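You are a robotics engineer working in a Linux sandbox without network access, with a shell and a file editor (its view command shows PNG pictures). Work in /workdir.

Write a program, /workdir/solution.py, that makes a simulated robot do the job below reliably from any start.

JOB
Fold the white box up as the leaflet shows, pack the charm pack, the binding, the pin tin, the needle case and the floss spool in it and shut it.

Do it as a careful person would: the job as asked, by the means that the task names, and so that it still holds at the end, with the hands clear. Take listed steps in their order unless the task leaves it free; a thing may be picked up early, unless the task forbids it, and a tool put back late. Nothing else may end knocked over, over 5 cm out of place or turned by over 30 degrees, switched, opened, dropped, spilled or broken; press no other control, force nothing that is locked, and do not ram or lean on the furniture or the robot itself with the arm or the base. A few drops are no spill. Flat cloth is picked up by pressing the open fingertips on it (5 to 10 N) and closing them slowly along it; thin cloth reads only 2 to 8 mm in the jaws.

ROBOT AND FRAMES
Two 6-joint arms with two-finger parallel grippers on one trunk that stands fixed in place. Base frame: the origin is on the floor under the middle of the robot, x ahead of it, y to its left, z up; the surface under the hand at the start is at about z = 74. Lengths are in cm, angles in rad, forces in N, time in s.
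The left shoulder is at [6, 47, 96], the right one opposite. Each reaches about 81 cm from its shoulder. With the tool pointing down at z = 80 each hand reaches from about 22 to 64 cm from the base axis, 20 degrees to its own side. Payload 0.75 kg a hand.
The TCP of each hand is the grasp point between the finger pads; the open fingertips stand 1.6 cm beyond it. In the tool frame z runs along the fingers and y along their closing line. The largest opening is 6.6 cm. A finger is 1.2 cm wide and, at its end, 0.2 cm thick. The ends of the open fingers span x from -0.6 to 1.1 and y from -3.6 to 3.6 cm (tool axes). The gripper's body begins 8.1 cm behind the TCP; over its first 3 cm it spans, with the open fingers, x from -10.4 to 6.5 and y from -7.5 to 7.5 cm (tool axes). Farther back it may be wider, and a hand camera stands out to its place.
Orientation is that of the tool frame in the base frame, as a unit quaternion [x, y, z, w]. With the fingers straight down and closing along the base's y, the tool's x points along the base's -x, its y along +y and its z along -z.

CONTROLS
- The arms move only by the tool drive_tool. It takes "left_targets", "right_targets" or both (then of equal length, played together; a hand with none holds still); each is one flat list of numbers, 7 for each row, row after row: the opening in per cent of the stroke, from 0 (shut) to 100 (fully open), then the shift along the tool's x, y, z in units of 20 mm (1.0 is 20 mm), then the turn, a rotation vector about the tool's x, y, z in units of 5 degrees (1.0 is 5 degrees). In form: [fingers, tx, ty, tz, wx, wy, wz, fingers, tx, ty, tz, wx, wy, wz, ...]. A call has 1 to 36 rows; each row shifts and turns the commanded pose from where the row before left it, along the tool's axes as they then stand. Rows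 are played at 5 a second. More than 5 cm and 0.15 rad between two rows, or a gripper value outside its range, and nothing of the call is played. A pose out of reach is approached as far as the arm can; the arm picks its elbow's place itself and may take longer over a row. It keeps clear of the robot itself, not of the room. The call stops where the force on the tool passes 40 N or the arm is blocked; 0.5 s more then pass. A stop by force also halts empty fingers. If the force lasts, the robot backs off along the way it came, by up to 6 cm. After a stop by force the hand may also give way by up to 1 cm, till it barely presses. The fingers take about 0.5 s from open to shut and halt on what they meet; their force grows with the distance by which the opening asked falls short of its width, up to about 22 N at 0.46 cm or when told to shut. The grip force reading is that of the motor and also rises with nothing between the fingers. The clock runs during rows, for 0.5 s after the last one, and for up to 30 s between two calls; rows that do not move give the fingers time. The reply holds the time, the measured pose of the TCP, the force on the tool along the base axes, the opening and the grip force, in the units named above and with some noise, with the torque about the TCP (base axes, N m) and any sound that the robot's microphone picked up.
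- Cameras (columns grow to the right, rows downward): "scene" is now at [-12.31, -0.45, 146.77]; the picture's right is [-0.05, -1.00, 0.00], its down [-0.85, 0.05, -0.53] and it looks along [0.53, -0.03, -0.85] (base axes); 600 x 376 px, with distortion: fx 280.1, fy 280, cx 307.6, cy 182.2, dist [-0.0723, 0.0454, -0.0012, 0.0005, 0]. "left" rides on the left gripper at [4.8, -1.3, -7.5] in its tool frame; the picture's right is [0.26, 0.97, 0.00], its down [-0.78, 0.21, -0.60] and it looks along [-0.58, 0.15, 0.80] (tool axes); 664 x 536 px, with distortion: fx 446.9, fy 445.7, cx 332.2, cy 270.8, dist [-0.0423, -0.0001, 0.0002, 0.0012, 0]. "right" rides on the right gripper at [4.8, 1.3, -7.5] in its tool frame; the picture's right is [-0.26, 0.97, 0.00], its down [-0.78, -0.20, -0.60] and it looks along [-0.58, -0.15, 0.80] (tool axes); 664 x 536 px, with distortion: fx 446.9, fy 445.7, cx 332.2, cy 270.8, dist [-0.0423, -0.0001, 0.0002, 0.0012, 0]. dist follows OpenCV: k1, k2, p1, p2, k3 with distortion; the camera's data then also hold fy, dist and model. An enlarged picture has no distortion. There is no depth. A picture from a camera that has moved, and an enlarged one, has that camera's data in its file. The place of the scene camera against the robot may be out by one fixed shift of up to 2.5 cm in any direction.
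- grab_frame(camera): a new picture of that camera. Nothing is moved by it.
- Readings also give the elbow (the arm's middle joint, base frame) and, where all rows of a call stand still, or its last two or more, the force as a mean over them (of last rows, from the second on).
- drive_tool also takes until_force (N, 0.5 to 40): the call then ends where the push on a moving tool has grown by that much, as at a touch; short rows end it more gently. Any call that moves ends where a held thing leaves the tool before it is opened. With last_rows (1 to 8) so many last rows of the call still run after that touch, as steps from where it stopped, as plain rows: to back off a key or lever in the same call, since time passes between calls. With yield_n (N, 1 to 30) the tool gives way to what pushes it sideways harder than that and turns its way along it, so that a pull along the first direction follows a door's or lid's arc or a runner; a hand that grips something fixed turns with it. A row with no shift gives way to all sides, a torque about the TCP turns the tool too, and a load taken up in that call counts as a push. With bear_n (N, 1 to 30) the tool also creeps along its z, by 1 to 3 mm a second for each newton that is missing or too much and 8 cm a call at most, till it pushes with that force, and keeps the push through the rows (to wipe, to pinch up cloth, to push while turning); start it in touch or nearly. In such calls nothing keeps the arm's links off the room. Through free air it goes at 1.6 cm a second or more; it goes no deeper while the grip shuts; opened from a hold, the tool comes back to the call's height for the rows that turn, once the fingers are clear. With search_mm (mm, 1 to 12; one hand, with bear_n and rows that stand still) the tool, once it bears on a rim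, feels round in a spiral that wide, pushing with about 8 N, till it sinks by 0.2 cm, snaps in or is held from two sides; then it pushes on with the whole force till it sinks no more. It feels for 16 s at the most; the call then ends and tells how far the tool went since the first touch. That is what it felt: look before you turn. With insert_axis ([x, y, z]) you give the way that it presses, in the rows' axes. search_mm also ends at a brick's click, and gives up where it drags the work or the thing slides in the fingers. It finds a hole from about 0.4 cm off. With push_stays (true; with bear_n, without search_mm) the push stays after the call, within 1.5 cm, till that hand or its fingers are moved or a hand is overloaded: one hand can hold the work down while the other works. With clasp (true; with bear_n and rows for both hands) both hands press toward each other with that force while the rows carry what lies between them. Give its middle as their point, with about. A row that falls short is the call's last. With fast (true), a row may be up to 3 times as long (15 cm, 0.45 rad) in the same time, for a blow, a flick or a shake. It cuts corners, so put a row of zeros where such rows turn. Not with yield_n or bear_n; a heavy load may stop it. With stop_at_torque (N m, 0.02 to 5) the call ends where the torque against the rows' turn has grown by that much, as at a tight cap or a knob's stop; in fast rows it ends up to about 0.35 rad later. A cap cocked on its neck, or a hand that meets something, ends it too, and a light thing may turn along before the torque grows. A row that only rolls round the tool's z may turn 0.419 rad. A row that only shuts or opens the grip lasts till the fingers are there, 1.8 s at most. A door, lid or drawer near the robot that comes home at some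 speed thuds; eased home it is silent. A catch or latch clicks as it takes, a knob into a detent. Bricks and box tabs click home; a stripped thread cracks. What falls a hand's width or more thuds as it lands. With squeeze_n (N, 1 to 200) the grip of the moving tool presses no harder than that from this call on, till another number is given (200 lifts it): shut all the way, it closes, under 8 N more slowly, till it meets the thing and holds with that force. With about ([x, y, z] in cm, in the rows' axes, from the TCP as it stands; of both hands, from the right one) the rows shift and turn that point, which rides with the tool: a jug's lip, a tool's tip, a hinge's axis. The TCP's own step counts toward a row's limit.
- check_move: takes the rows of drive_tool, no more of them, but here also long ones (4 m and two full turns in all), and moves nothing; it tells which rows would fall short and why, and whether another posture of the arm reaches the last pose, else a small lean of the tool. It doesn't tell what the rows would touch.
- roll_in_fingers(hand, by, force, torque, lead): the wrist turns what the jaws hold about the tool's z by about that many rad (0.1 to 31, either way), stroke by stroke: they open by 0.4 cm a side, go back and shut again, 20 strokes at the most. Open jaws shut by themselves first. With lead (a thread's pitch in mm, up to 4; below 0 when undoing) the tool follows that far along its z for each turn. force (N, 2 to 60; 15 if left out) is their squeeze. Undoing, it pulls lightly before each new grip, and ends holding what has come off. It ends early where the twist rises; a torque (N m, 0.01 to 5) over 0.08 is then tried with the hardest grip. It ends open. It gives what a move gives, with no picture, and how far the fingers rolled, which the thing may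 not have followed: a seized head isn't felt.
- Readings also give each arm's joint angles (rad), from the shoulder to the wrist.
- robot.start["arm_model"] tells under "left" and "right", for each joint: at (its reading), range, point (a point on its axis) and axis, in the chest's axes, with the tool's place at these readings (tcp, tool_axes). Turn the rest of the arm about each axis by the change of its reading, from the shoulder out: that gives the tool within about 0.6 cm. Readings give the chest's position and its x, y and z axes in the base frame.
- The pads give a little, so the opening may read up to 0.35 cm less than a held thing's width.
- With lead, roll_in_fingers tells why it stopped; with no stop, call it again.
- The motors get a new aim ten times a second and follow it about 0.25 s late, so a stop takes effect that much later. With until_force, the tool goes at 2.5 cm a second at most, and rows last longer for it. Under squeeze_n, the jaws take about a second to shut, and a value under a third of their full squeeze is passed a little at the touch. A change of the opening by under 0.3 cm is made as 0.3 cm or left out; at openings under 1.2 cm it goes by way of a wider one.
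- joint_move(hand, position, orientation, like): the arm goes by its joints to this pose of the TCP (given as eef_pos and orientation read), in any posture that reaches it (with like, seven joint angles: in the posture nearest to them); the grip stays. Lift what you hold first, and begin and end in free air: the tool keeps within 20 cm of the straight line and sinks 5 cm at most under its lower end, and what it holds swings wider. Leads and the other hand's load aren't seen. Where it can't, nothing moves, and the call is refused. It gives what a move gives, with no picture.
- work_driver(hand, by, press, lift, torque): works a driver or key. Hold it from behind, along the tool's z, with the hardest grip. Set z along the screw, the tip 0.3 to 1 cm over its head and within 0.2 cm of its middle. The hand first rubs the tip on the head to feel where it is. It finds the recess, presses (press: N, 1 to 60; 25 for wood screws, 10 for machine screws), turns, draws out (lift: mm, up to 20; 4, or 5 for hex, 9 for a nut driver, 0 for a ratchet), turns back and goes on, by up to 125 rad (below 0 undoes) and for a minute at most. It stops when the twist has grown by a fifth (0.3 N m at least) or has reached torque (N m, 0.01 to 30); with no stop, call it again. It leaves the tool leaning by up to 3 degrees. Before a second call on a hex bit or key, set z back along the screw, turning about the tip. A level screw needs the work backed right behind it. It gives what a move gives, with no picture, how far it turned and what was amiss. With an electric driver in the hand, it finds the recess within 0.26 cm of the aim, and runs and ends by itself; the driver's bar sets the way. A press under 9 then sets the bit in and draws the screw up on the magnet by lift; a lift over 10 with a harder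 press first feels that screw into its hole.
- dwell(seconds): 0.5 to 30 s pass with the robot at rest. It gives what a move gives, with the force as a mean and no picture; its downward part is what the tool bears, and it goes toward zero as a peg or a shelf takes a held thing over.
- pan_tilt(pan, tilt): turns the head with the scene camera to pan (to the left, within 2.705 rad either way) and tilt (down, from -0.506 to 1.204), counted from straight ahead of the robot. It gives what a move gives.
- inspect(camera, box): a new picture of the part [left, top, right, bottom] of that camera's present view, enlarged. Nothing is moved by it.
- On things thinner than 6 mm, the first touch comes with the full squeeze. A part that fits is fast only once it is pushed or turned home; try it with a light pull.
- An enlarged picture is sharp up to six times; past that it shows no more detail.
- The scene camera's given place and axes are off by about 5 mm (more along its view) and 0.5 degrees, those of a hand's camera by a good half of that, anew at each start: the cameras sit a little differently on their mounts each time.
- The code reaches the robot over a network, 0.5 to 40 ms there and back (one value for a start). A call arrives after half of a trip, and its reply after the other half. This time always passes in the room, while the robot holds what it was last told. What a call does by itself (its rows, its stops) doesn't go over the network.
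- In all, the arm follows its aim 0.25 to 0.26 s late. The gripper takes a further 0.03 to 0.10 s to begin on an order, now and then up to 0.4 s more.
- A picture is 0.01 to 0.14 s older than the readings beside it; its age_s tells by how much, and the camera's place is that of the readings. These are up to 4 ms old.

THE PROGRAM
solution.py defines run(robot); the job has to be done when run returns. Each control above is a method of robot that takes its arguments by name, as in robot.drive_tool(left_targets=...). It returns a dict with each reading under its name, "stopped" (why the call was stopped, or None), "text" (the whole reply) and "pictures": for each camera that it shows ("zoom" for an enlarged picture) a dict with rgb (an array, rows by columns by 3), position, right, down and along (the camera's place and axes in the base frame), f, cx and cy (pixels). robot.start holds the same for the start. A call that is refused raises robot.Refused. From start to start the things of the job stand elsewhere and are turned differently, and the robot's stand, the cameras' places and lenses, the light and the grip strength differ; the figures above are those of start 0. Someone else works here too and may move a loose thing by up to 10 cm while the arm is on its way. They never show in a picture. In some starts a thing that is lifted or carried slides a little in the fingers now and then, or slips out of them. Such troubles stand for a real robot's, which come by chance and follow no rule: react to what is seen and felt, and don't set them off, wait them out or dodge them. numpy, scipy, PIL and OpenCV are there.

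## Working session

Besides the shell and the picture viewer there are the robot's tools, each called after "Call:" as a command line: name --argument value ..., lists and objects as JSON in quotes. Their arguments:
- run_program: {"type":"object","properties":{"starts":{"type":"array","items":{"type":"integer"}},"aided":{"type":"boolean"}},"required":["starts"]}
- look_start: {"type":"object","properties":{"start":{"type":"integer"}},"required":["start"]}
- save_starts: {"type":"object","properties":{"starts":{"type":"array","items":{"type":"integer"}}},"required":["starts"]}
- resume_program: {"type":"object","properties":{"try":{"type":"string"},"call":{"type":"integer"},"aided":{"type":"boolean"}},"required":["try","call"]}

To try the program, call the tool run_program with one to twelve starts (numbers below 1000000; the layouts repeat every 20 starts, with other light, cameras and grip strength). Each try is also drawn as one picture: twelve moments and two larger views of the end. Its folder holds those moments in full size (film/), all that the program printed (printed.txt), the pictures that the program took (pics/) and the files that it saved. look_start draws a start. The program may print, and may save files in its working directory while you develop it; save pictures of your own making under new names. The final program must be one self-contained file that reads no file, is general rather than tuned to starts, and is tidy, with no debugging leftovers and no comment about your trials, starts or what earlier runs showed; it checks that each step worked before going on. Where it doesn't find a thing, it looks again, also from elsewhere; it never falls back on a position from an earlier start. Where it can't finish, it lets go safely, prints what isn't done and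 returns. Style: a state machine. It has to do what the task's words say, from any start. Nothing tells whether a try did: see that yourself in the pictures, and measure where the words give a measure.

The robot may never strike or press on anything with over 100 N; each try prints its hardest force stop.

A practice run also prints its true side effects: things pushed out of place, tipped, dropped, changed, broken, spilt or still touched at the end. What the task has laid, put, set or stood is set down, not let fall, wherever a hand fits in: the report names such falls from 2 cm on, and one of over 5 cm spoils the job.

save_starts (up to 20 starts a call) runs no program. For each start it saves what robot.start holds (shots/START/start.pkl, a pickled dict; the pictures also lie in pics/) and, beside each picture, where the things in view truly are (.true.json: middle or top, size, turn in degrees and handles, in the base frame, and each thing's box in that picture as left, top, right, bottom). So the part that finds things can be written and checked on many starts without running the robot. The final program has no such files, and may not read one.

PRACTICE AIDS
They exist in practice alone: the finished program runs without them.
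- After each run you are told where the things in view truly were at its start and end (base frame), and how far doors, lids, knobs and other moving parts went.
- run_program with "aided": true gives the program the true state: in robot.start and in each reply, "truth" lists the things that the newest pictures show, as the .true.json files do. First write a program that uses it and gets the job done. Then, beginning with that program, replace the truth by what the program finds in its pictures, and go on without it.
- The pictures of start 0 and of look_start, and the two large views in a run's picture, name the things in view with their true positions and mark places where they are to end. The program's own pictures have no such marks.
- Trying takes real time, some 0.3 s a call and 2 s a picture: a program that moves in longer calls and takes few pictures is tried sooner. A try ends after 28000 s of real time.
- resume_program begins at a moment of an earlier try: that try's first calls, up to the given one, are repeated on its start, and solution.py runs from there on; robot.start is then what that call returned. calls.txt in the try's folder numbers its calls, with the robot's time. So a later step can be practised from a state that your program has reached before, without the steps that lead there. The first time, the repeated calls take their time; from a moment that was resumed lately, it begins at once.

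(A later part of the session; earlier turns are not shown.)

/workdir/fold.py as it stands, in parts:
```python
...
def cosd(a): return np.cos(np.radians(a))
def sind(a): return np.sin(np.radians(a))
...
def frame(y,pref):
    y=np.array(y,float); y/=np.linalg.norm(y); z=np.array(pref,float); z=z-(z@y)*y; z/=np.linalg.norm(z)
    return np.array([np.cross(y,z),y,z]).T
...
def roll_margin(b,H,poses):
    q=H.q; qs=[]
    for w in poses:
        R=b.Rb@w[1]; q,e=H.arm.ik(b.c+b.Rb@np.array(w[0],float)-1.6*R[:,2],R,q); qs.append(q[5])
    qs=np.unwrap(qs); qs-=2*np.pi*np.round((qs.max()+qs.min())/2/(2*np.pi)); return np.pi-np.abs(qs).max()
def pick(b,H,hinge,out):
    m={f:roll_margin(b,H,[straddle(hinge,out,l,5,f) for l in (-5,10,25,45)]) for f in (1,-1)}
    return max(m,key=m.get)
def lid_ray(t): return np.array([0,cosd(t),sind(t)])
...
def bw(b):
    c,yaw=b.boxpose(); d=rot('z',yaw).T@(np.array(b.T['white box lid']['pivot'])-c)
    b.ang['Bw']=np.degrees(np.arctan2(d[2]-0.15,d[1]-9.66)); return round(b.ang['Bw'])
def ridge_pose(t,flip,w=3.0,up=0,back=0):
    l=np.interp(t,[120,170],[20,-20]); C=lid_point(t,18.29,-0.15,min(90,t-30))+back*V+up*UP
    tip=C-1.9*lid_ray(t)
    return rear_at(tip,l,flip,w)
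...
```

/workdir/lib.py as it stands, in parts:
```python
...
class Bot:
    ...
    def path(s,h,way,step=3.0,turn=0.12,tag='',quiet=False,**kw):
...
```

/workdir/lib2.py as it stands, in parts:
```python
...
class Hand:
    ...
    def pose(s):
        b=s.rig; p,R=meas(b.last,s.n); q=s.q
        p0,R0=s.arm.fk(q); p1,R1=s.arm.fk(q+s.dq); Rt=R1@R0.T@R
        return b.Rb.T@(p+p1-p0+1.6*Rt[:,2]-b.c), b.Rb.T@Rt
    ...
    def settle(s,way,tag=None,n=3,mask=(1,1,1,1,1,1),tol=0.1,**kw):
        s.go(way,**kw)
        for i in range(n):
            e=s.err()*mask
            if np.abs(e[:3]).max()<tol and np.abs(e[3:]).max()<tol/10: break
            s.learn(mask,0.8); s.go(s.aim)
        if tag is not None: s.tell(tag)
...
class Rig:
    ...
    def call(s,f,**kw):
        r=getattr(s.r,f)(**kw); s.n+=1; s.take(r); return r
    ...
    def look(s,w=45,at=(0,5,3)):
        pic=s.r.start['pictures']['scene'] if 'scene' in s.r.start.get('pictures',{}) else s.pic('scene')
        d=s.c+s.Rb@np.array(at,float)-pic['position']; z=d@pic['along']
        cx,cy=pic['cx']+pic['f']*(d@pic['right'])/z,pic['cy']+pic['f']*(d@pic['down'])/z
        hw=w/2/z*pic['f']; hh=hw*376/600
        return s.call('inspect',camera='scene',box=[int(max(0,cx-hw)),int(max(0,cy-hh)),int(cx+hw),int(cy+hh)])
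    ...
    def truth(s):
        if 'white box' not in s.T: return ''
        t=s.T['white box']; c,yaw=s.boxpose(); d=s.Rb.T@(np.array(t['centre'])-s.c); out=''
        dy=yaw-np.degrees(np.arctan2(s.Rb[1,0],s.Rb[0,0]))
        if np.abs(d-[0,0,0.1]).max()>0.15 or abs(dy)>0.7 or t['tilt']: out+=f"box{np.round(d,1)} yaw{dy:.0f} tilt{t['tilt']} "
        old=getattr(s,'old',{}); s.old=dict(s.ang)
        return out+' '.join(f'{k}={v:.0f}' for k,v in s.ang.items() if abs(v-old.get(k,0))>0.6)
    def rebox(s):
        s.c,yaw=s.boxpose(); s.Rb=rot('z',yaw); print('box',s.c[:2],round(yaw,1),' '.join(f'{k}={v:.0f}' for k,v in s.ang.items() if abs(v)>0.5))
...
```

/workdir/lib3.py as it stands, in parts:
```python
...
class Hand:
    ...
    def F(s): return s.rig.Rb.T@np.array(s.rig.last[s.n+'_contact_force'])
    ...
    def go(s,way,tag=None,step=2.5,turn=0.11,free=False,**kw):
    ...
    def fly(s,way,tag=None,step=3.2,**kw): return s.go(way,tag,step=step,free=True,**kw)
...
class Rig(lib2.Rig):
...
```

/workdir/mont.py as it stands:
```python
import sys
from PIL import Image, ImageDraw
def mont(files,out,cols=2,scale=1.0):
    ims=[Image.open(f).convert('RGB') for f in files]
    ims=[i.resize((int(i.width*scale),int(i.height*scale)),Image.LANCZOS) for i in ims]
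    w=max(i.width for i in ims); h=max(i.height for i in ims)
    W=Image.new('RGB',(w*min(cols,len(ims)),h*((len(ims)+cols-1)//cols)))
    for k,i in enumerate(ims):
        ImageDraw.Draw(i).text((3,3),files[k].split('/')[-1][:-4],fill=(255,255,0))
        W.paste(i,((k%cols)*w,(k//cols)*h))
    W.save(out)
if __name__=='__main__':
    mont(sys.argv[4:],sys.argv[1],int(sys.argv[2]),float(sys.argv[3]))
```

View /workdir/v/m.png

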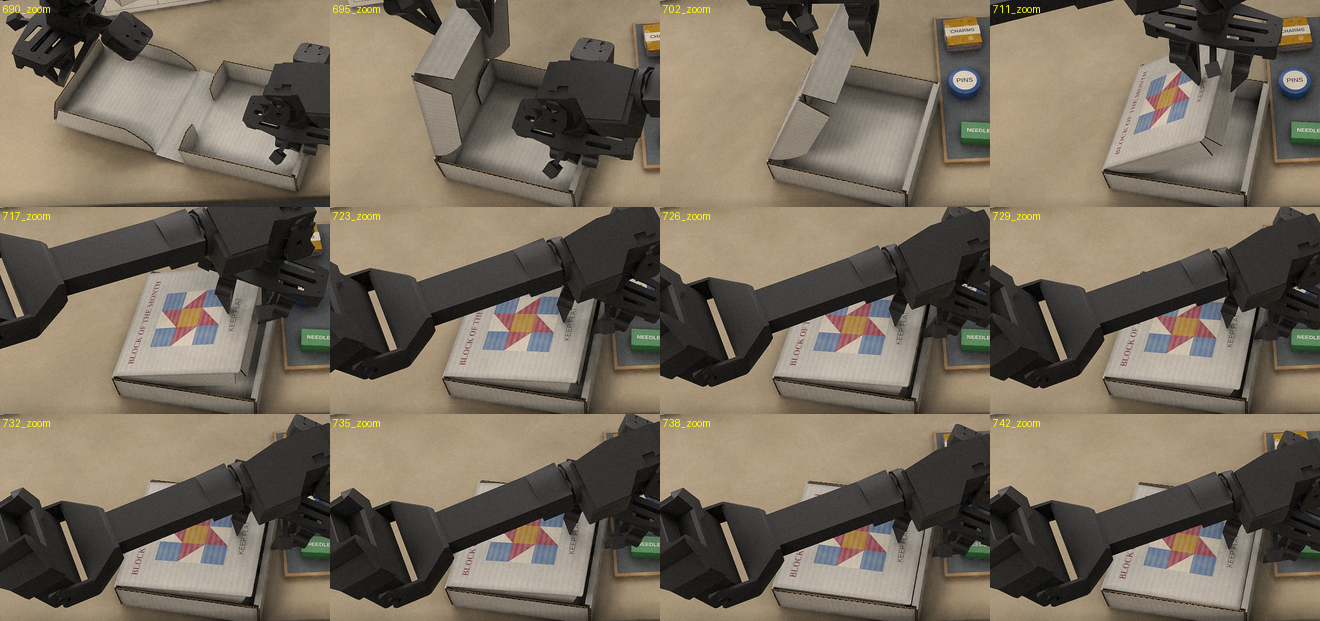

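```bash
cd /workdir
tail -5 runs/053_start0/calls.txt
cat > solution.py <<'E'
import sys; sys.path.insert(0,'/workdir')
from fold import *
def run(robot):
    b=Rig(robot,resume=694); L,R=b.L,b.R; b.look(55,(0,15,0)); b.rebox()
    def show(t):
        b.look(45,(0,3,5)); print(t,L.pose()[0].round(1),L.F.round(),L.w,'Bw',bw(b),b.truth())
    f=pick(b,L,(0,32.6,0),V)
    for t in (170,160,150): L.go([ridge_pose(x,f,4) for x in (t+6,t+3,t)]); show(t)
    b.rebox()
    Q=frame(U,[0,sind(35),-cosd(35)])
    if Q[1,0]<0: Q=Q@rot('z',180)
    print(roll_margin(b,R,[((7,-9.3,5.3),Q)]))
    p=np.array([7.5,-9.35,5.2])
    R.fly((p+[0,-8,7],Q,0)); R.settle((p+[0,0,1],Q,0)); R.go([(p,Q,0),(p,Q,0,-12*UP)],'pin',step=0.5); show('pinned')
    print('MARK',b.n)
    for t in (155,160,163): L.go([ridge_pose(x,f,4) for x in (t-2,t)]); show(t)
    w=4
    while b.ang['Tk']<99 and w>0.5:
        w-=0.35; L.go(ridge_pose(163,f,w)); show(w)
    for t in (166,169,172,175):
        r=L.go([ridge_pose(x,f,w) for x in (t-1.5,t)]); show(t)
        if r['stopped'] or L.F[2]>14: return
    print('MARK',b.n)
    p,Q=R.pose(); R.fly([(p+0.5*UP,Q),(p+[0,-10,6],Q)])
    for t in (175,178,180): L.go(ridge_pose(t,f,5)); show(t)
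    p,Q,w=ridge_pose(180,f,5); L.go([(p,Q,w,-10*UP)]*5,'press'); b.call('dwell',seconds=10); show('pressed')
    print('MARK',b.n)
    L.go((p+0.5*UP,Q,w)); show('ease'); L.fly((p+4*UP,Q,w)); show('off'); b.rebox()
    b.call('dwell',seconds=20); show('later')
E
```

```text
699 995.5 s grab_frame
700 995.5 s inspect
701 1016.0 s dwell
702 1016.0 s grab_frame
703 1016.0 s inspect
```

Call:
resume_program --try "053_start0" --call 694 --aided true

```text
start 0: the program ran to its end; ended at 1062 s after 93 calls; force stops 1, the hardest at 40 N; side effects: none; picture: runs/056_start0/film.png
truly, at the start (base frame, cm): white box middle [43.1, 22.2, 74.1], turned -6.0 degrees; charm pack middle [52.4, -8.8, 75.7], turned -86.0 degrees; white box inside top [43.1, 22.4, 74.3], turned -6.0 degrees; binding middle [47.4, -16.4, 75.9], turned -90.0 degrees; pin tin middle [42.4, -8.4, 75.7], turned -90.0 degrees; needle case middle [33.4, -10.0, 75.6], turned -96.0 degrees; floss spool middle [37.9, -16.9, 76.0], turned -90.0 degrees; white box left side middle [31.6, 23.5, 74.1], turned to 0.0 degrees (shut 90.0, open 0.0); white box front wall middle [41.8, 10.2, 74.1], turned to -0.0 degrees (shut 90.0, open 0.0); white box wall top middle [41.5, 7.5, 74.1], turned to -0.0 degrees (shut 90.0, open 0.0); white box left front ear middle [30.3, 11.3, 74.1], turned to -0.0 degrees (shut 90.0, open 0.0); white box back wall middle [44.5, 34.2, 74.1], turned to -0.0 degrees (shut 90.0, open 0.0); white box right side middle [54.6, 20.9, 74.1], turned to 0.0 degrees (shut 90.0, open 0.0); white box inner wall middle [41.2, 4.8, 74.1], turned to 0.0 degrees (shut 90.0, open 0.0); white box left back ear middle [33.0, 35.4, 74.1], turned to 0.0 degrees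 (shut 90.0, open 0.0); white box right front ear middle [53.2, 8.8, 74.1], turned to -0.0 degrees (shut 90.0, open 0.0)
truly, at the end (base frame, cm): white box middle [32.5, 14.4, 74.1], turned -5.0 degrees; charm pack middle [52.4, -8.8, 75.7], turned -86.0 degrees; white box inside top [32.6, 14.5, 74.3], turned -5.0 degrees; pin tin middle [42.4, -8.4, 75.7], turned -90.0 degrees; needle case middle [33.4, -10.1, 75.6], turned -96.0 degrees; floss spool middle [37.9, -16.9, 76.0], turned -90.0 degrees; white box wall top middle [31.7, 5.0, 79.0], turned to 80.3 degrees (shut 90.0, open 0.0); white box front wall middle [31.6, 4.7, 76.6], turned to 89.5 degrees (shut 90.0, open 0.0); white box inner wall middle [31.7, 5.4, 76.7], turned to 98.7 degrees (shut 90.0, open 0.0); white box left front ear middle [25.4, 5.6, 76.6], turned to 89.6 degrees (shut 90.0, open 0.0); kit box parts board middle [43.4, -12.4, 74.4], turned -90.0 degrees; white box left side middle [23.4, 15.2, 76.6], turned to 89.0 degrees (shut 90.0, open 0.0); white box right side middle [41.7, 13.5, 76.6], turned to 89.0 degrees (shut 90.0, open 0.0); white box left lid wing middle [25.1, 23.9, 86.7], turned to 101.0 degrees (shut 90.0, open 0.0); white box lid flap middle [33.2, 21.0, 95.9], turned to 69.8 degrees (shut 90.0, open 0.0); white box lid middle [33.5, 24.9, 86.8], turned to 52.4 degrees (shut 90.0, open 0.0)
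truly, parts that move: white box left side turns from 90 (shut) to 0 (open) degrees: 0 at the start, 0 to 89 on the way, 89 at the end; white box front wall turns from 90 (shut) to 0 (open) degrees: -0 at the start, -0 to 90.6 on the way, 89.5 at the end; white box wall top turns from 90 (shut) to 0 (open) degrees: -0 at the start, -0 to 80.3 on the way, 80.3 at the end; white box left front ear turns from 90 (shut) to 0 (open) degrees: -0 at the start, -0 to 90.1 on the way, 89.6 at the end; white box back wall turns from 90 (shut) to 0 (open) degrees: -0 at the start, -0 to 90.4 on the way, 86.3 at the end; white box right side turns from 90 (shut) to 0 (open) degrees: 0 at the start, 0 to 89 on the way, 89 at the end; white box inner wall turns from 90 (shut) to 0 (open) degrees: 0 at the start, 0 to 100.4 on the way, 98.7 at the end; white box left back ear turns from 90 (shut) to 0 (open) degrees: 0 at the start, 0 to 87.1 on the way, 87.1 at the end
  9.7] [-6.  9.  1.] 3.99 Bw 87 box[-0.1  0.1  0.3] yaw1 tilt1 Tk=62 Lid=75
160 [-1.  -7.4  8.8] [-9. 14. 10.] 4.16 Bw 86 box[-0.1  0.1  0.1] yaw1 tilt0 Tk=58 Lid=77
163 [-1.  -7.6  8.2] [-9. 13. 14.] 4.16 Bw 87 box[-0.1  0.1  0.1] yaw1 tilt0 Tk=56 Lid=79
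3.65 [-1.  -7.5  8.2] [ 4. -6.  9.] 3.99 Bw 87 box[-0.1  0.1  0.1] yaw1 tilt0 Tk=58
3.3 [-1.  -7.5  8. ] [ 3. -3.  4.] 3.5 Bw 87 box[-0.2 -0.   0.1] yaw1 tilt0 Tk=63 Lid=80
2.9499999999999997 [-1.  -7.4  7.8] [ 3. -4. -0.] 3.0 Bw 86 box[-0.2  0.1  0.1] yaw1 tilt0 Tk=64 Lid=81 Bw=86
2.5999999999999996 [-1.2 -7.3  7.6] [ 5. -8. -0.] 2.61 Bw 87 box[-0.3  0.4  0.1] yaw1 tilt0 Lid=82 Bw=87
2.2499999999999996 [-1.3 -7.   7.3] [ 5. -8. -2.] 2.31 Bw 86 box[-0.4  0.7  0.1] yaw0 tilt0 Lid=83
1.8999999999999995 [-1.3 -6.9  7.2] [  7. -11.  -3.] 1.91 Bw 86 box[-0.4  1.   0.1] yaw0 tilt0 Lid=84
1.5499999999999994 [-1.3 -6.7  7.2] [  7. -12.  -3.] 1.52 Bw 86 box[-0.4  1.2  0.1] yaw0 tilt0 
1.1999999999999993 [-1.3 -6.6  7.3] [  6. -12.  -3.] 1.22 Bw 86 box[-0.4  1.4  0.1] yaw0 tilt0 
0.8499999999999993 [-1.3 -6.4  7.4] [  7. -12.  -2.] 0.86 Bw 86 box[-0.3  1.7  0.1] yaw0 tilt0 
0.49999999999999933 [-1.3 -6.2  7.4] [ 3. -6. -3.] 0.56 Bw 87 box[-0.4  2.   0.1] yaw0 tilt0 Bw=87
166 [-1.1 -6.4  6.9] [-6.  9.  2.] 0.53 Bw 89 box[-0.3  2.   0.1] yaw0 tilt0 Tk=64 Bw=89
169 [-1.1 -6.7  6.4] [-6. 11.  5.] 0.56 Bw 90 box[-0.2  1.9  0.1] yaw0 tilt0 Tk=59 Bw=90
172 [-1.  -7.1  6. ] [-6.  8.  8.] 0.56 Bw 90 box[-0.2  1.7  0.1] yaw1 tilt0 Tk=53 Lid=85
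175 [-0.9 -7.4  5.5] [-4.  8. 13.] 0.56 Bw 90 box[-0.2  1.5  0.1] yaw1 tilt0 Tk=42 Lid=86
MARK 764
   STOP stopped in row 6 (right hand): the force on the tool passed its limit at 40 N (the reading
175 [ -1.5 -10.9   6. ] [-11.  28.   1.] 5.02 Bw 51 box[0.2 1.9 0.1] yaw2 tilt0 Tk=70 Lid=52 Bw=51 LB=87
178 [ -1.4 -11.1   5.7] [-10.  27.   6.] 5.02 Bw 51 box[0.2 1.9 0.1] yaw2 tilt0 
180 [ -1.1 -11.4   5.4] [-4. 16.  8.] 5.02 Bw 51 box[0.2 1.9 0.1] yaw2 tilt0 
[775] press l p=[ -1.6 -11.9   4.7] e=[-1.58 -2.78  0.41] [-4.7  0.8 -1. ] F=[-9 26 14] w=5.02 g=0.0 | box[0.2 1.9 0.1] yaw2 tilt0 RB=87
pressed [ -1.6 -11.9   4.6] [-6. 21. 13.] 5.02 Bw 51 box[0.2 1.9 0.1] yaw2 tilt0 
MARK 778
ease [ -1.5 -11.5   4.9] [ 6. -1. -3.] 5.02 Bw 51 box[0.2 1.9 0.1] yaw2 tilt0 
off [ -3.  -12.6   8.6] [ 0. -1. -4.] 5.02 Bw 51 box[0.2 1.9 0.1] yaw2 tilt0 
box [32.5 14.4] -5.4 Tk=70 Wt=80 Fw=90 Iw=99 LF=90 Lid=52 Rs=89 LW=101 Ls=89 Bw=51 RW=89 LB=87 RB=87
later [ -3.7 -14.5   9. ] [ 3. -5. -3.] 5.02 Bw 51
```

```bash
cd /workdir && cat >> fold.py <<'E'
def lid_at(a,l,rho,off=-0.15):
    return np.array([0,9.66,0.15])+4.8*lid_ray(a)+rho*lid_ray(a+l)+off*lid_ray(a+l+90)
def front_at(tip,l,flip,w=6.6):
    y=lid_ray(-l); return tip+y*w/2,frame(flip*y,lid_ray(-90-l)),w
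E
cat > solution.py <<'E'
import sys; sys.path.insert(0,'/workdir')
from fold import *
def run(robot):
    b=Rig(robot,resume=703); L,R=b.L,b.R; b.look(55,(0,15,0)); b.rebox()
    def show(t):
        b.look(45,(0,3,5)); print(t,L.pose()[0].round(1),L.F.round(),L.w,'R',R.pose()[0].round(1),R.F.round(),'Bw',bw(b),b.truth())
    f=pick(b,L,(0,32.6,0),V)
    p,Q=L.pose(); L.fly([(p+[0,8,4],Q,6.6),(p+[0,18,2],Q,6.6)]); show('rest'); b.rebox()
    Q=frame(U,[0,sind(30),-cosd(30)])
    if Q[1,0]>0: Q=Q@rot('z',180)
    print(roll_margin(b,R,[((0,-9.3,2.3),Q)]))
    p=np.array([0,-10.6,2.5])
    R.fly((p+[0,-2,7],Q,0)); R.settle((p,Q,0),'stop')
    def P(t,off=0):
        a=np.interp(t,[103,130,150,165],[51,76,87,90])
        return front_at(lid_at(a,t-a,4.5,-0.35-off),42,f)
    p,Ql,w=P(103,1); L.fly((p+[0,4,4],Ql,w)); L.settle((p,Ql,w))
    for a,c in ((103,120),(120,135),(135,145),(145,152),(152,157)):
        L.go([P(t) for t in np.linspace(a,c,5)[1:]]); show(c)
    print('MARK',b.n)
E
```

```text
(no output)
```

Call:
resume_program --try "053_start0" --call 703 --aided true

```text
start 0: the program ran to its end; ended at 1036 s after 27 calls; force stops 7, the hardest at 48 N; side effects: kit box flap is still touched; kit goods is still touched; kit box front is still touched; picture: runs/057_start0/film.png
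truly, at the start (base frame, cm): white box middle [43.1, 22.2, 74.1], turned -6.0 degrees; charm pack middle [52.4, -8.8, 75.7], turned -86.0 degrees; white box inside top [43.1, 22.4, 74.3], turned -6.0 degrees; binding middle [47.4, -16.4, 75.9], turned -90.0 degrees; pin tin middle [42.4, -8.4, 75.7], turned -90.0 degrees; needle case middle [33.4, -10.0, 75.6], turned -96.0 degrees; floss spool middle [37.9, -16.9, 76.0], turned -90.0 degrees; white box left side middle [31.6, 23.5, 74.1], turned to 0.0 degrees (shut 90.0, open 0.0); white box front wall middle [41.8, 10.2, 74.1], turned to -0.0 degrees (shut 90.0, open 0.0); white box wall top middle [41.5, 7.5, 74.1], turned to -0.0 degrees (shut 90.0, open 0.0); white box left front ear middle [30.3, 11.3, 74.1], turned to -0.0 degrees (shut 90.0, open 0.0); white box back wall middle [44.5, 34.2, 74.1], turned to -0.0 degrees (shut 90.0, open 0.0); white box right side middle [54.6, 20.9, 74.1], turned to 0.0 degrees (shut 90.0, open 0.0); white box inner wall middle [41.2, 4.8, 74.1], turned to 0.0 degrees (shut 90.0, open 0.0); white box left back ear middle [33.0, 35.4, 74.1], turned to 0.0 degrees (shut 90.0, open 0.0); white box right front ear middle [53.2, 8.8, 74.1], turned to -0.0 degrees (shut 90.0, open 0.0)
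truly, at the end (base frame, cm): white box middle [39.7, 6.3, 76.5], turned 4.0 degrees; charm pack middle [52.4, -8.9, 75.7], turned -85.0 degrees; white box inside top [39.7, 6.5, 76.6], turned 4.0 degrees; binding middle [47.5, -16.5, 75.9], turned -89.0 degrees; pin tin middle [42.4, -8.5, 75.7], turned -89.0 degrees; needle case middle [33.4, -10.1, 75.6], turned -95.0 degrees; floss spool middle [38.0, -17.1, 76.0], turned -89.0 degrees; white box lid middle [38.1, 26.6, 80.8], turned to 46.9 degrees (shut 90.0, open 0.0); white box front wall middle [40.4, -2.5, 81.3], turned to 89.5 degrees (shut 90.0, open 0.0); white box inner wall middle [40.3, -1.8, 81.2], turned to 98.9 degrees (shut 90.0, open 0.0); white box lid flap middle [37.8, 31.1, 88.3], turned to 108.6 degrees (shut 90.0, open 0.0); white box left front ear middle [34.1, -2.6, 81.2], turned to 89.6 degrees (shut 90.0, open 0.0); white box wall top middle [40.3, -1.6, 83.6], turned to 80.1 degrees (shut 90.0, open 0.0); white box left lid wing middle [29.9, 24.9, 82.3], turned to 101.3 degrees (shut 90.0, open 0.0); white box right lid wing middle [47.0, 26.2, 82.4], turned to 88.3 degrees (shut 90.0, open 0.0); kit box parts board middle [43.5, -12.5, 74.4], turned -89.0 degrees
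truly, parts that move: white box left side turns from 90 (shut) to 0 (open) degrees: 0 at the start, 0 to 89 on the way, 89 at the end; white box front wall turns from 90 (shut) to 0 (open) degrees: -0 at the start, -0 to 90.6 on the way, 89.5 at the end; white box wall top turns from 90 (shut) to 0 (open) degrees: -0 at the start, -0 to 80.1 on the way, 80.1 at the end; white box left front ear turns from 90 (shut) to 0 (open) degrees: -0 at the start, -0 to 89.6 on the way, 89.6 at the end; white box back wall turns from 90 (shut) to 0 (open) degrees: -0 at the start, -0 to 30.4 on the way, 16.3 at the end; white box right side turns from 90 (shut) to 0 (open) degrees: 0 at the start, 0 to 89 on the way, 89 at the end; white box inner wall turns from 90 (shut) to 0 (open) degrees: 0 at the start, 0 to 98.9 on the way, 98.9 at the end; white box left back ear turns from 90 (shut) to 0 (open) degrees: 0 at the start, 0 to 86.9 on the way, 86.8 at the end
box [33.6 14.2] -6.3 Tk=67 Lid=58 RW=89 LW=101 Wt=80 Iw=99 Fw=90 Rs=89 LF=90 Ls=89 RB=87
rest [ 0.5 16.1 21.3] [ 6. -5.  2.] 6.57 R [ -9.  -30.3  15.1] [-1.  2. -0.] Bw 20 box[-0.   0.3  2.1] yaw0 tilt11 Tk=88 Lid=70 Ls=89 RB=86 LB=87 Bw=20
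box [33.6 14.5] -5.9 Tk=88 Lid=70 RW=89 LW=101 Wt=80 Iw=99 Fw=90 Rs=89 LF=90 Ls=89 RB=86 LB=87 Bw=20
2.30472367729333
[711] stop r p=[  0.1 -10.5   2.6] e=[0.1  0.11 0.06] [-0.1 -0.1  0. ] F=[-5 -8  4] w=0.0 g=17.3 | box[0.  0.  2.1] yaw-0 tilt12 
   STOP stopped in row 2 (left hand): the force on the tool passed its limit at 42 N (the readings
   STOP stopped in row 1 (left hand): the force on the tool passed its limit at 46 N (the readings
   STOP stopped in row 5 (left hand): the force on the tool passed its limit at 43 N (the readings
120 [ 2.  16.6  7.7] [1. 2. 4.] 6.6 R [  2.7 -12.6   1.8] [1. 0. 1.] Bw -1 box[ 2.7 -3.5  3. ] yaw3 tilt17 Tk=105 Lid=50 Bw=-1
   STOP stopped in row 4 (left hand): the force on the tool passed its limit at 48 N (the readings
135 [ 2.4 15.5  7.6] [2. 1. 2.] 6.6 R [  4.3 -13.9   1.4] [ 0. -4.  0.] Bw -1 box[ 3.9 -4.6  2.9] yaw6 tilt16 Lid=50
   STOP stopped in row 4 (left hand): the force on the tool passed its limit at 46 N (the readings
145 [ 2.8 14.8  7.4] [2. 0. 1.] 6.6 R [  5.6 -14.9   1.2] [3. 0. 1.] Bw -1 box[ 4.9 -5.5  2.8] yaw7 tilt16 Tk=102
   STOP stopped in row 4 (left hand): the force on the tool passed its limit at 47 N (the readings
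152 [ 3.1 13.8  7.2] [ 3.  1. -0.] 6.6 R [  7.2 -16.2   0.9] [ 3. -0.  1.] Bw -1 box[ 6.1 -6.7  2.6] yaw9 tilt15 Tk=101 Lid=48
   STOP stopped in row 5 (left hand): the force on the tool passed its limit at 46 N (the readings
157 [ 3.4 12.9  6.9] [1. 2. 3.] 6.6 R [  8.3 -17.2   0.8] [3. 3. 0.] Bw -1 box[ 6.9 -7.5  2.5] yaw10 tilt14 Tk=109 Lid=47
MARK 730
```

```bash
cd /workdir && python3 - <<'E'
s=open('solution.py').read()
s=s.replace("L.fly([(p+[0,8,4],Q,6.6),(p+[0,18,2],Q,6.6)])","L.fly([(p+[0,1,4],Q,6.6),(p+[0,3,9],Q,6.6),(p+[0,22,8],Q,6.6)])")
s=s.replace("show('rest'); b.rebox()","show('rest'); b.rebox(); print('MARK',b.n)\n    if b.T['white box']['tilt']>1: return")
s=s.replace("L.go([P(t) for t in np.linspace(a,c,5)[1:]]); show(c)","r=L.go([P(t) for t in np.linspace(a,c,5)[1:]]); show(c)\n        if r['stopped']: return")
open('solution.py','w').write(s)
E
```

```text
(no output)
```

Call:
resume_program --try "053_start0" --call 703 --aided true

```text
start 0: the program ran to its end; ended at 1035 s after 25 calls; force stops 0; side effects: kit box front is still touched; kit box lid is still touched; picture: runs/058_start0/film.png
truly, at the start (base frame, cm): white box middle [43.1, 22.2, 74.1], turned -6.0 degrees; charm pack middle [52.4, -8.8, 75.7], turned -86.0 degrees; white box inside top [43.1, 22.4, 74.3], turned -6.0 degrees; binding middle [47.4, -16.4, 75.9], turned -90.0 degrees; pin tin middle [42.4, -8.4, 75.7], turned -90.0 degrees; needle case middle [33.4, -10.0, 75.6], turned -96.0 degrees; floss spool middle [37.9, -16.9, 76.0], turned -90.0 degrees; white box left side middle [31.6, 23.5, 74.1], turned to 0.0 degrees (shut 90.0, open 0.0); white box front wall middle [41.8, 10.2, 74.1], turned to -0.0 degrees (shut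 90.0, open 0.0); white box wall top middle [41.5, 7.5, 74.1], turned to -0.0 degrees (shut 90.0, open 0.0); white box left front ear middle [30.3, 11.3, 74.1], turned to -0.0 degrees (shut 90.0, open 0.0); white box back wall middle [44.5, 34.2, 74.1], turned to -0.0 degrees (shut 90.0, open 0.0); white box right side middle [54.6, 20.9, 74.1], turned to 0.0 degrees (shut 90.0, open 0.0); white box inner wall middle [41.2, 4.8, 74.1], turned to 0.0 degrees (shut 90.0, open 0.0); white box left back ear middle [33.0, 35.4, 74.1], turned to 0.0 degrees (shut 90.0, open 0.0); white box right front ear middle [53.2, 8.8, 74.1], turned to -0.0 degrees (shut 90.0, open 0.0)
truly, at the end (base frame, cm): white box middle [33.7, 13.8, 74.1], turned -7.0 degrees; charm pack middle [52.4, -8.8, 75.7], turned -86.0 degrees; white box inside top [33.7, 14.0, 74.3], turned -7.0 degrees; pin tin middle [42.4, -8.4, 75.7], turned -90.0 degrees; needle case middle [33.4, -10.0, 75.6], turned -96.0 degrees; floss spool middle [37.9, -16.9, 76.0], turned -90.0 degrees; white box front wall middle [32.6, 4.2, 76.6], turned to 89.5 degrees (shut 90.0, open 0.0); white box wall top middle [32.6, 4.5, 79.0], turned to 80.1 degrees (shut 90.0, open 0.0); white box inner wall middle [32.7, 4.9, 76.7], turned to 98.9 degrees (shut 90.0, open 0.0); white box back wall middle [34.8, 23.7, 76.6], turned to 83.7 degrees (shut 90.0, open 0.0); white box left front ear middle [26.4, 5.2, 76.6], turned to 89.6 degrees (shut 90.0, open 0.0); white box left back ear middle [28.3, 23.8, 76.6], turned to 89.1 degrees (shut 90.0, open 0.0); white box right back ear middle [41.2, 22.4, 76.5], turned to 89.2 degrees (shut 90.0, open 0.0); white box lid middle [34.0, 16.0, 83.4], turned to 67.2 degrees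 (shut 90.0, open 0.0); white box lid flap middle [32.9, 6.5, 86.6], turned to 67.0 degrees (shut 90.0, open 0.0); white box left lid wing middle [25.5, 15.7, 81.9], turned to 100.8 degrees (shut 90.0, open 0.0)
truly, parts that move: white box left side turns from 90 (shut) to 0 (open) degrees: 0 at the start, 0 to 89 on the way, 89 at the end; white box front wall turns from 90 (shut) to 0 (open) degrees: -0 at the start, -0 to 89.5 on the way, 89.5 at the end; white box wall top turns from 90 (shut) to 0 (open) degrees: -0 at the start, -0 to 80.1 on the way, 80.1 at the end; white box left front ear turns from 90 (shut) to 0 (open) degrees: -0 at the start, -0 to 89.6 on the way, 89.6 at the end; white box back wall turns from 90 (shut) to 0 (open) degrees: -0 at the start, -0 to 83.7 on the way, 83.7 at the end; white box right side turns from 90 (shut) to 0 (open) degrees: 0 at the start, 0 to 89 on the way, 89 at the end; white box inner wall turns from 90 (shut) to 0 (open) degrees: 0 at the start, 0 to 98.9 on the way, 98.9 at the end; white box left back ear turns from 90 (shut) to 0 (open) degrees: 0 at the start, 0 to 99.5 on the way, 89.1 at the end
box [33.6 14.2] -6.3 Tk=67 Lid=58 RW=89 LW=101 Wt=80 Iw=99 Fw=90 Rs=89 LF=90 Ls=89
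rest [ 0.4 20.2 27.1] [ 7. -4.  1.] 6.6 R [ -9.  -30.3  15.1] [-1.  2. -0.] Bw 53 Lid=54 Ls=89 Bw=53
box [33.6 14.2] -6.1 Tk=67 Lid=54 RW=89 LW=101 Wt=80 Iw=99 Fw=90 Rs=89 LF=90 Ls=89 Bw=53
MARK 709
2.2977069805938415
[711] stop r p=[  0.  -10.6   2.6] e=[0.   0.02 0.07] [-0.1  0.1  0. ] F=[-4 -8  4] w=0.0 g=17.2 | 
120 [ 0.2 12.1  6.5] [-4.  2. -1.] 6.6 R [  0.  -10.4   2.6] [-3. -6.  4.] Bw 62 box[ 0.  -0.4  0.1] yaw-0 tilt0 Lid=55 Bw=62 LB=87 RB=87
135 [ 0.3 10.5  6.2] [-7.  6.  7.] 6.6 R [  0.  -10.4   2.5] [-3. -7.  3.] Bw 71 box[ 0.1 -0.4  0.1] yaw-0 tilt0 Lid=58 Bw=71 LB=94 RB=95
145 [0.4 9.2 5.9] [-6.  4. 10.] 6.6 R [  0.  -10.4   2.5] [-2. -6.  3.] Bw 79 box[ 0.1 -0.4  0.1] yaw-0 tilt0 Bw=79 LB=100 RB=104
152 [0.4 8.5 5.5] [-6.  3.  8.] 6.6 R [  0.  -10.4   2.5] [-2. -5.  2.] Bw 83 box[ 0.1 -0.4  0.1] yaw-0 tilt0 Lid=61 Bw=83 LB=89 RB=106
157 [0.4 8.3 4.9] [-4.  1.  5.] 6.6 R [  0.  -10.4   2.5] [-3. -5.  4.] Bw 84 box[ 0.1 -0.4  0.1] yaw-0 tilt0 Lid=67 Bw=84 RB=89
MARK 728
```

```bash
cd /workdir && cat > solution.py <<'E'
import sys; sys.path.insert(0,'/workdir')
from fold import *
def run(robot):
    b=Rig(robot,resume=728); L,R=b.L,b.R; b.look(55,(0,15,0)); b.rebox()
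    R.g=0
    def show(t):
        b.look(45,(0,3,5)); print(t,L.pose()[0].round(1),L.F.round(),L.w,'R',R.pose()[0].round(1),R.F.round(),'Bw',bw(b),b.truth())
    f=pick(b,L,(0,32.6,0),V)
    p,Ql=L.pose(); Qr=R.pose()[1]
    def tuck(r=3.9,off=0):
        a,l,k=bw(b),b.ang['Lid'],b.ang['Tk']
        return lid_at(a,l,18.14,0)+r*lid_ray(a+l+k)+off*lid_ray(a+l+k-90)
    def lower(z):
        nonlocal p
        for i in range(8):
            e=tuck()[2]-z
            if e<0.3: break
            p=p-UP*min(0.25,e/5); L.go((p,Ql,6.6)); show(tuck().round(1))
    lower(6.3)
    g=tuck(2.6,0.15)
    R.fly([(R.pose()[0]-2.5*V,Qr,0),(g-1.5*V,Qr,0)]); R.settle((g-0.5*V,Qr,0))
    for i in range(12):
        g=g+0.3*V; R.go((g,Qr,0)); show(tuck().round(1))
        if tuck()[1]>-8.4: break
    print('MARK',b.n)
    for i in range(4):
        p=p-UP*0.2; g=g-0.25*UP; L.go((p,Ql,6.6)); R.go((g,Qr,0)); show(tuck().round(1))
        if tuck()[2]<4.6: break
    print('MARK',b.n)
    R.fly([(g-1.5*V,Qr,0),(g-1.5*V+5*UP,Qr,0)]); show('right off')
    q=np.array([0,-7.3,10.]); R.settle((q,Qr,0))
    for z in (7.5,6.5,5.5,5.0,4.6):
        q[2]=z; R.go((q,Qr,0),step=0.7); show(z)
    b.call('dwell',seconds=10)
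    L.fly([(p+[0,0.5,0.5],Ql),(p+[0,6,6],Ql)]); show('left off')
    print('MARK',b.n)
    for z in (5.2,5.8,6.6,8,11):
        q[2]=z; R.go((q,Qr,0),step=0.7); show(z)
    b.call('dwell',seconds=20); show('later')
E
```

```text
(no output)
```

Call:
resume_program --try "058_start0" --call 728 --aided true

```text
start 0: the program ran to its end; ended at 1097 s after 101 calls; force stops 0; side effects: none; picture: runs/059_start0/film.png
truly, at the start (base frame, cm): white box middle [43.1, 22.2, 74.1], turned -6.0 degrees; charm pack middle [52.4, -8.8, 75.7], turned -86.0 degrees; white box inside top [43.1, 22.4, 74.3], turned -6.0 degrees; binding middle [47.4, -16.4, 75.9], turned -90.0 degrees; pin tin middle [42.4, -8.4, 75.7], turned -90.0 degrees; needle case middle [33.4, -10.0, 75.6], turned -96.0 degrees; floss spool middle [37.9, -16.9, 76.0], turned -90.0 degrees; white box left side middle [31.6, 23.5, 74.1], turned to 0.0 degrees (shut 90.0, open 0.0); white box front wall middle [41.8, 10.2, 74.1], turned to -0.0 degrees (shut 90.0, open 0.0); white box wall top middle [41.5, 7.5, 74.1], turned to -0.0 degrees (shut 90.0, open 0.0); white box left front ear middle [30.3, 11.3, 74.1], turned to -0.0 degrees (shut 90.0, open 0.0); white box back wall middle [44.5, 34.2, 74.1], turned to -0.0 degrees (shut 90.0, open 0.0); white box right side middle [54.6, 20.9, 74.1], turned to 0.0 degrees (shut 90.0, open 0.0); white box inner wall middle [41.2, 4.8, 74.1], turned to 0.0 degrees (shut 90.0, open 0.0); white box left back ear middle [33.0, 35.4, 74.1], turned to 0.0 degrees (shut 90.0, open 0.0); white box right front ear middle [53.2, 8.8, 74.1], turned to -0.0 degrees (shut 90.0, open 0.0)
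truly, at the end (base frame, cm): white box middle [34.5, 14.9, 74.1], turned -5.0 degrees; charm pack middle [52.4, -8.8, 75.7], turned -86.0 degrees; white box inside top [34.5, 15.0, 74.3], turned -5.0 degrees; binding middle [47.4, -16.4, 75.9], turned -90.0 degrees; pin tin middle [42.4, -8.4, 75.7], turned -90.0 degrees; needle case middle [33.4, -10.0, 75.6], turned -96.0 degrees; floss spool middle [37.9, -16.9, 76.0], turned -90.0 degrees; white box wall top middle [33.6, 5.6, 79.0], turned to 81.2 degrees (shut 90.0, open 0.0); white box lid flap middle [33.7, 6.4, 77.5], turned to 88.2 degrees (shut 90.0, open 0.0); white box back wall middle [35.4, 24.6, 76.6], turned to 87.3 degrees (shut 90.0, open 0.0); white box inner wall middle [33.6, 5.9, 76.7], turned to 97.8 degrees (shut 90.0, open 0.0); white box front wall middle [33.6, 5.2, 76.6], turned to 89.5 degrees (shut 90.0, open 0.0); white box left front ear middle [27.4, 6.2, 76.6], turned to 89.6 degrees (shut 90.0, open 0.0); white box left back ear middle [28.9, 24.8, 76.6], turned to 89.4 degrees (shut 90.0, open 0.0); white box right back ear middle [41.7, 23.6, 76.5], turned to 89.4 degrees (shut 90.0, open 0.0); white box lid middle [34.5, 15.6, 79.2], turned to 91.2 degrees (shut 90.0, open 0.0)
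truly, parts that move: white box left side turns from 90 (shut) to 0 (open) degrees: 0 at the start, 0 to 89 on the way, 89 at the end; white box front wall turns from 90 (shut) to 0 (open) degrees: -0 at the start, -0 to 90.6 on the way, 89.5 at the end; white box wall top turns from 90 (shut) to 0 (open) degrees: -0 at the start, -0 to 81.2 on the way, 81.2 at the end; white box left front ear turns from 90 (shut) to 0 (open) degrees: -0 at the start, -0 to 90.1 on the way, 89.6 at the end; white box back wall turns from 90 (shut) to 0 (open) degrees: -0 at the start, -0 to 87.3 on the way, 87.3 at the end; white box right side turns from 90 (shut) to 0 (open) degrees: 0 at the start, 0 to 89 on the way, 89 at the end; white box inner wall turns from 90 (shut) to 0 (open) degrees: 0 at the start, 0 to 98.9 on the way, 97.8 at the end; white box left back ear turns from 90 (shut) to 0 (open) degrees: 0 at the start, 0 to 99.5 on the way, 89.4 at the end
aw-0 tilt0 
[ 0.  -9.3  5.4] [0.5 8.7 3.6] [-3.  4.  6.] 6.6 R [ 0.6 -8.1  7.8] [ -6. -18.   4.] Bw 86 box[0.2 0.5 0.1] yaw-0 tilt0 
[ 0.  -9.3  5.4] [0.6 8.9 3.6] [-5.  4.  6.] 6.57 R [ 0.8 -8.   7.7] [ -6. -19.   6.] Bw 86 box[0.3 0.6 0.1] yaw-0 tilt0 
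[ 0.  -9.3  5.3] [0.6 9.  3.6] [-4.  7.  6.] 6.57 R [ 1.  -7.9  7.7] [ -5. -21.   5.] Bw 86 box[0.4 0.8 0.1] yaw-0 tilt0 
[ 0.  -9.1  5.6] [0.7 9.1 3.6] [-3.  7.  7.] 6.57 R [ 1.3 -7.8  7.6] [ -7. -24.   6.] Bw 85 box[0.4 0.9 0.1] yaw-0 tilt0 Fw=90 Bw=85 Tk=80
[ 0.  -9.1  5.3] [0.7 9.2 3.6] [-3.  8.  8.] 6.57 R [ 1.5 -7.6  7.6] [ -6. -24.   7.] Bw 86 box[0.5 1.1 0.1] yaw-0 tilt0 Bw=86 Tk=82
[ 0.  -9.   5.3] [0.8 9.3 3.6] [-5.  9.  9.] 6.57 R [ 1.7 -7.5  7.4] [ -6. -26.   6.] Bw 86 box[0.6 1.2 0.1] yaw-0 tilt0 Tk=84
[ 0.  -8.2  4.1] [0.8 9.2 3.5] [-4.  6.  5.] 6.6 R [ 1.  -6.6  7.4] [ -5. -17.   3.] Bw 84 box[0.7 1.6 0.6] yaw1 tilt3 Fw=90 Bw=84 Lid=86 Tk=92
MARK 783
[ 0.  -8.3  3.8] [0.8 9.2 3.4] [-4.  7.  7.] 6.6 R [ 0.9 -6.6  7.1] [ -5. -16.   4.] Bw 84 box[0.7 1.7 0.8] yaw1 tilt4 Lid=88 Tk=90
MARK 787
right off [0.5 8.6 3.3] [-2.  2.  3.] 6.6 R [ 0.4 -7.5 12. ] [ 2.  0. -5.] Bw 87 box[0.6 1.1 0.1] yaw2 tilt0 Bw=87
7.5 [0.5 8.6 3.3] [-2.  1.  4.] 6.6 R [ 0.2 -7.3  7.5] [1. 1. 4.] Bw 87 box[0.6 1.1 0.1] yaw2 tilt0 
6.5 [0.5 8.6 3.3] [-2. -0.  4.] 6.6 R [ 0.1 -7.3  6.6] [0. 1. 3.] Bw 87 box[0.6 1.1 0.1] yaw2 tilt0 
5.5 [0.5 8.6 3.3] [-2.  2.  3.] 6.6 R [ 0.1 -7.3  5.6] [-0. -2.  5.] Bw 87 box[0.6 1.1 0.1] yaw2 tilt0 Lid=91 Tk=88
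5.0 [0.5 8.7 3.3] [-2.  3.  3.] 6.6 R [ 0.2 -7.2  5.6] [-0. -4.  8.] Bw 87 box[0.6 1.2 0.1] yaw1 tilt0 
4.6 [0.6 8.7 3.3] [-1.  3.  4.] 6.6 R [ 0.2 -7.1  5.6] [-3. -6. 13.] Bw 88 box[0.7 1.3 0.1] yaw2 tilt0 Fw=91 Bw=88
left off [ 0.1 14.5  9.3] [ 3. -1. -5.] 6.6 R [ 0.2 -7.   5.6] [-2. -7. 10.] Bw 87 box[0.7 1.3 0.1] yaw1 tilt0 Bw=87
MARK 811
5.2 [ 0.1 14.6  9.3] [ 2. -1. -6.] 6.6 R [ 0.2 -7.1  5.6] [ 0. -1. -0.] Bw 88 box[0.7 1.3 0.2] yaw1 tilt1 Fw=90 Bw=88
5.8 [ 0.1 14.6  9.3] [ 3. -0. -5.] 6.6 R [ 0.  -7.3  5.6] [ 0.  2. -5.] Bw 88 box[0.7 1.2 0.1] yaw1 tilt0 
6.6 [ 0.1 14.6  9.3] [ 3. -1. -6.] 6.6 R [ 0.1 -7.3  6.1] [-0.  0. -5.] Bw 88 box[0.7 1.2 0.1] yaw1 tilt0 
8 [ 0.1 14.5  9.3] [ 3. -1. -6.] 6.6 R [ 0.1 -7.4  7.6] [ 1.  1. -6.] Bw 88 box[0.7 1.2 0.1] yaw1 tilt0 
11 [ 0.1 14.6  9.4] [ 3. -1. -5.] 6.6 R [ 0.2 -7.3 10.5] [ 1. -1. -6.] Bw 88 box[0.7 1.2 0.1] yaw1 tilt0 
later [ 0.2 14.6  9.5] [ 2. -1. -4.] 6.6 R [ 0.2 -7.1 11.1] [ 2.  4. -4.] Bw 88 box[0.7 1.2 0.1] yaw1 tilt0
```

```bash
cd /workdir && head -16 runs/059_start0/printed.txt | cut -c1-170; grep -n "TEXT\|heard" runs/059_start0/printed.txt; ls runs/059_start0/pics/*zoom.png | wc -l; python3 mont.py v/m.png 3 0.7 $(ls runs/059_start0/pics/*zoom.png | sed -n '2p;7p;12p;16p;19p;30p') runs/059_start0/film/*1[12]*.png; ls runs/059_start0/film
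```

```text
box [33.7 13.8] -6.5 Fw=90 Wt=80 Iw=99 Bw=84 LF=90 LB=89 RB=89 Lid=67 Tk=67 LW=101
[ 0.  -9.3  9.7] [0.1 8.6 4.4] [-4.  1.  6.] 6.6 R [ -0.  -10.    2.5] [-3. -5.  2.] Bw 84 Lid=72 LW=101
[ 0.  -9.6  8.7] [0.2 8.6 4.2] [-5.  2.  6.] 6.6 R [ -0.  -10.    2.5] [-2. -6.  2.] Bw 85 Bw=85 Lid=74
[ 0.  -9.7  7.8] [0.2 8.5 4. ] [-4.  2.  6.] 6.6 R [ -0.  -10.    2.5] [-2. -4.  2.] Bw 85 Lid=76
[ 0.  -9.8  7. ] [0.2 8.5 3.8] [-5.  1.  6.] 6.6 R [ -0.  -10.    2.5] [-2. -4.  3.] Bw 85 Lid=79
[ 0.  -9.9  6.5] [0.2 8.5 3.6] [-5.  0.  6.] 6.6 R [ -0.  -10.    2.5] [-1. -4.  1.] Bw 85 Lid=80
[ 0.  -9.9  5.9] [0.3 8.5 3.6] [-3.  0.  5.] 6.6 R [ 0.1 -8.9  7.8] [ -5. -11.   2.] Bw 86 Bw=86 Lid=81 Tk=68
[ 0.  -9.5  5.6] [0.4 8.5 3.6] [-4.  0.  4.] 6.6 R [ 0.2 -8.7  7.7] [ -5. -13.   2.] Bw 86 Tk=76
[ 0.  -9.3  5.3] [0.4 8.6 3.6] [-4.  2.  5.] 6.6 R [ 0.4 -8.4  7.8] [ -5. -13.   3.] Bw 86 box[0.2 0.2 0.1] yaw-0 tilt0 Tk=79
[ 0.  -9.3  5.4] [0.5 8.7 3.5] [-4.  2.  5.] 6.6 R [ 0.5 -8.3  7.7] [ -5. -15.   4.] Bw 86 box[0.3 0.4 0.1] yaw-0 tilt0 
[ 0.  -9.3  5.4] [0.5 8.7 3.6] [-3.  4.  6.] 6.6 R [ 0.6 -8.1  7.8] [ -6. -18.   4.] Bw 86 box[0.2 0.5 0.1] yaw-0 tilt0 
[ 0.  -9.3  5.4] [0.6 8.9 3.6] [-5.  4.  6.] 6.57 R [ 0.8 -8.   7.7] [ -6. -19.   6.] Bw 86 box[0.3 0.6 0.1] yaw-0 tilt0 
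[ 0.  -9.3  5.3] [0.6 9.  3.6] [-4.  7.  6.] 6.57 R [ 1.  -7.9  7.7] [ -5. -21.   5.] Bw 86 box[0.4 0.8 0.1] yaw-0 tilt0 
[ 0.  -9.1  5.6] [0.7 9.1 3.6] [-3.  7.  7.] 6.57 R [ 1.3 -7.8  7.6] [ -7. -24.   6.] Bw 85 box[0.4 0.9 0.1] yaw-0 tilt0 Fw=90 Bw=85 Tk=80
[ 0.  -9.1  5.3] [0.7 9.2 3.6] [-3.  8.  8.] 6.57 R [ 1.5 -7.6  7.6] [ -6. -24.   7.] Bw 86 box[0.5 1.1 0.1] yaw-0 tilt0 Bw=86 Tk=82
[ 0.  -9.   5.3] [0.8 9.3 3.6] [-5.  9.  9.] 6.57 R [ 1.7 -7.5  7.4] [ -6. -26.   6.] Bw 86 box[0.6 1.2 0.1] yaw-0 tilt0 Tk=84
32
00_1016s.png
01_1037s.png
02_1040s.png
03_1045s.png
04_1047s.png
05_1050s.png
06_1051s.png
07_1056s.png
08_1059s.png
09_1073s.png
10_1075s.png
11_1097s.png
```

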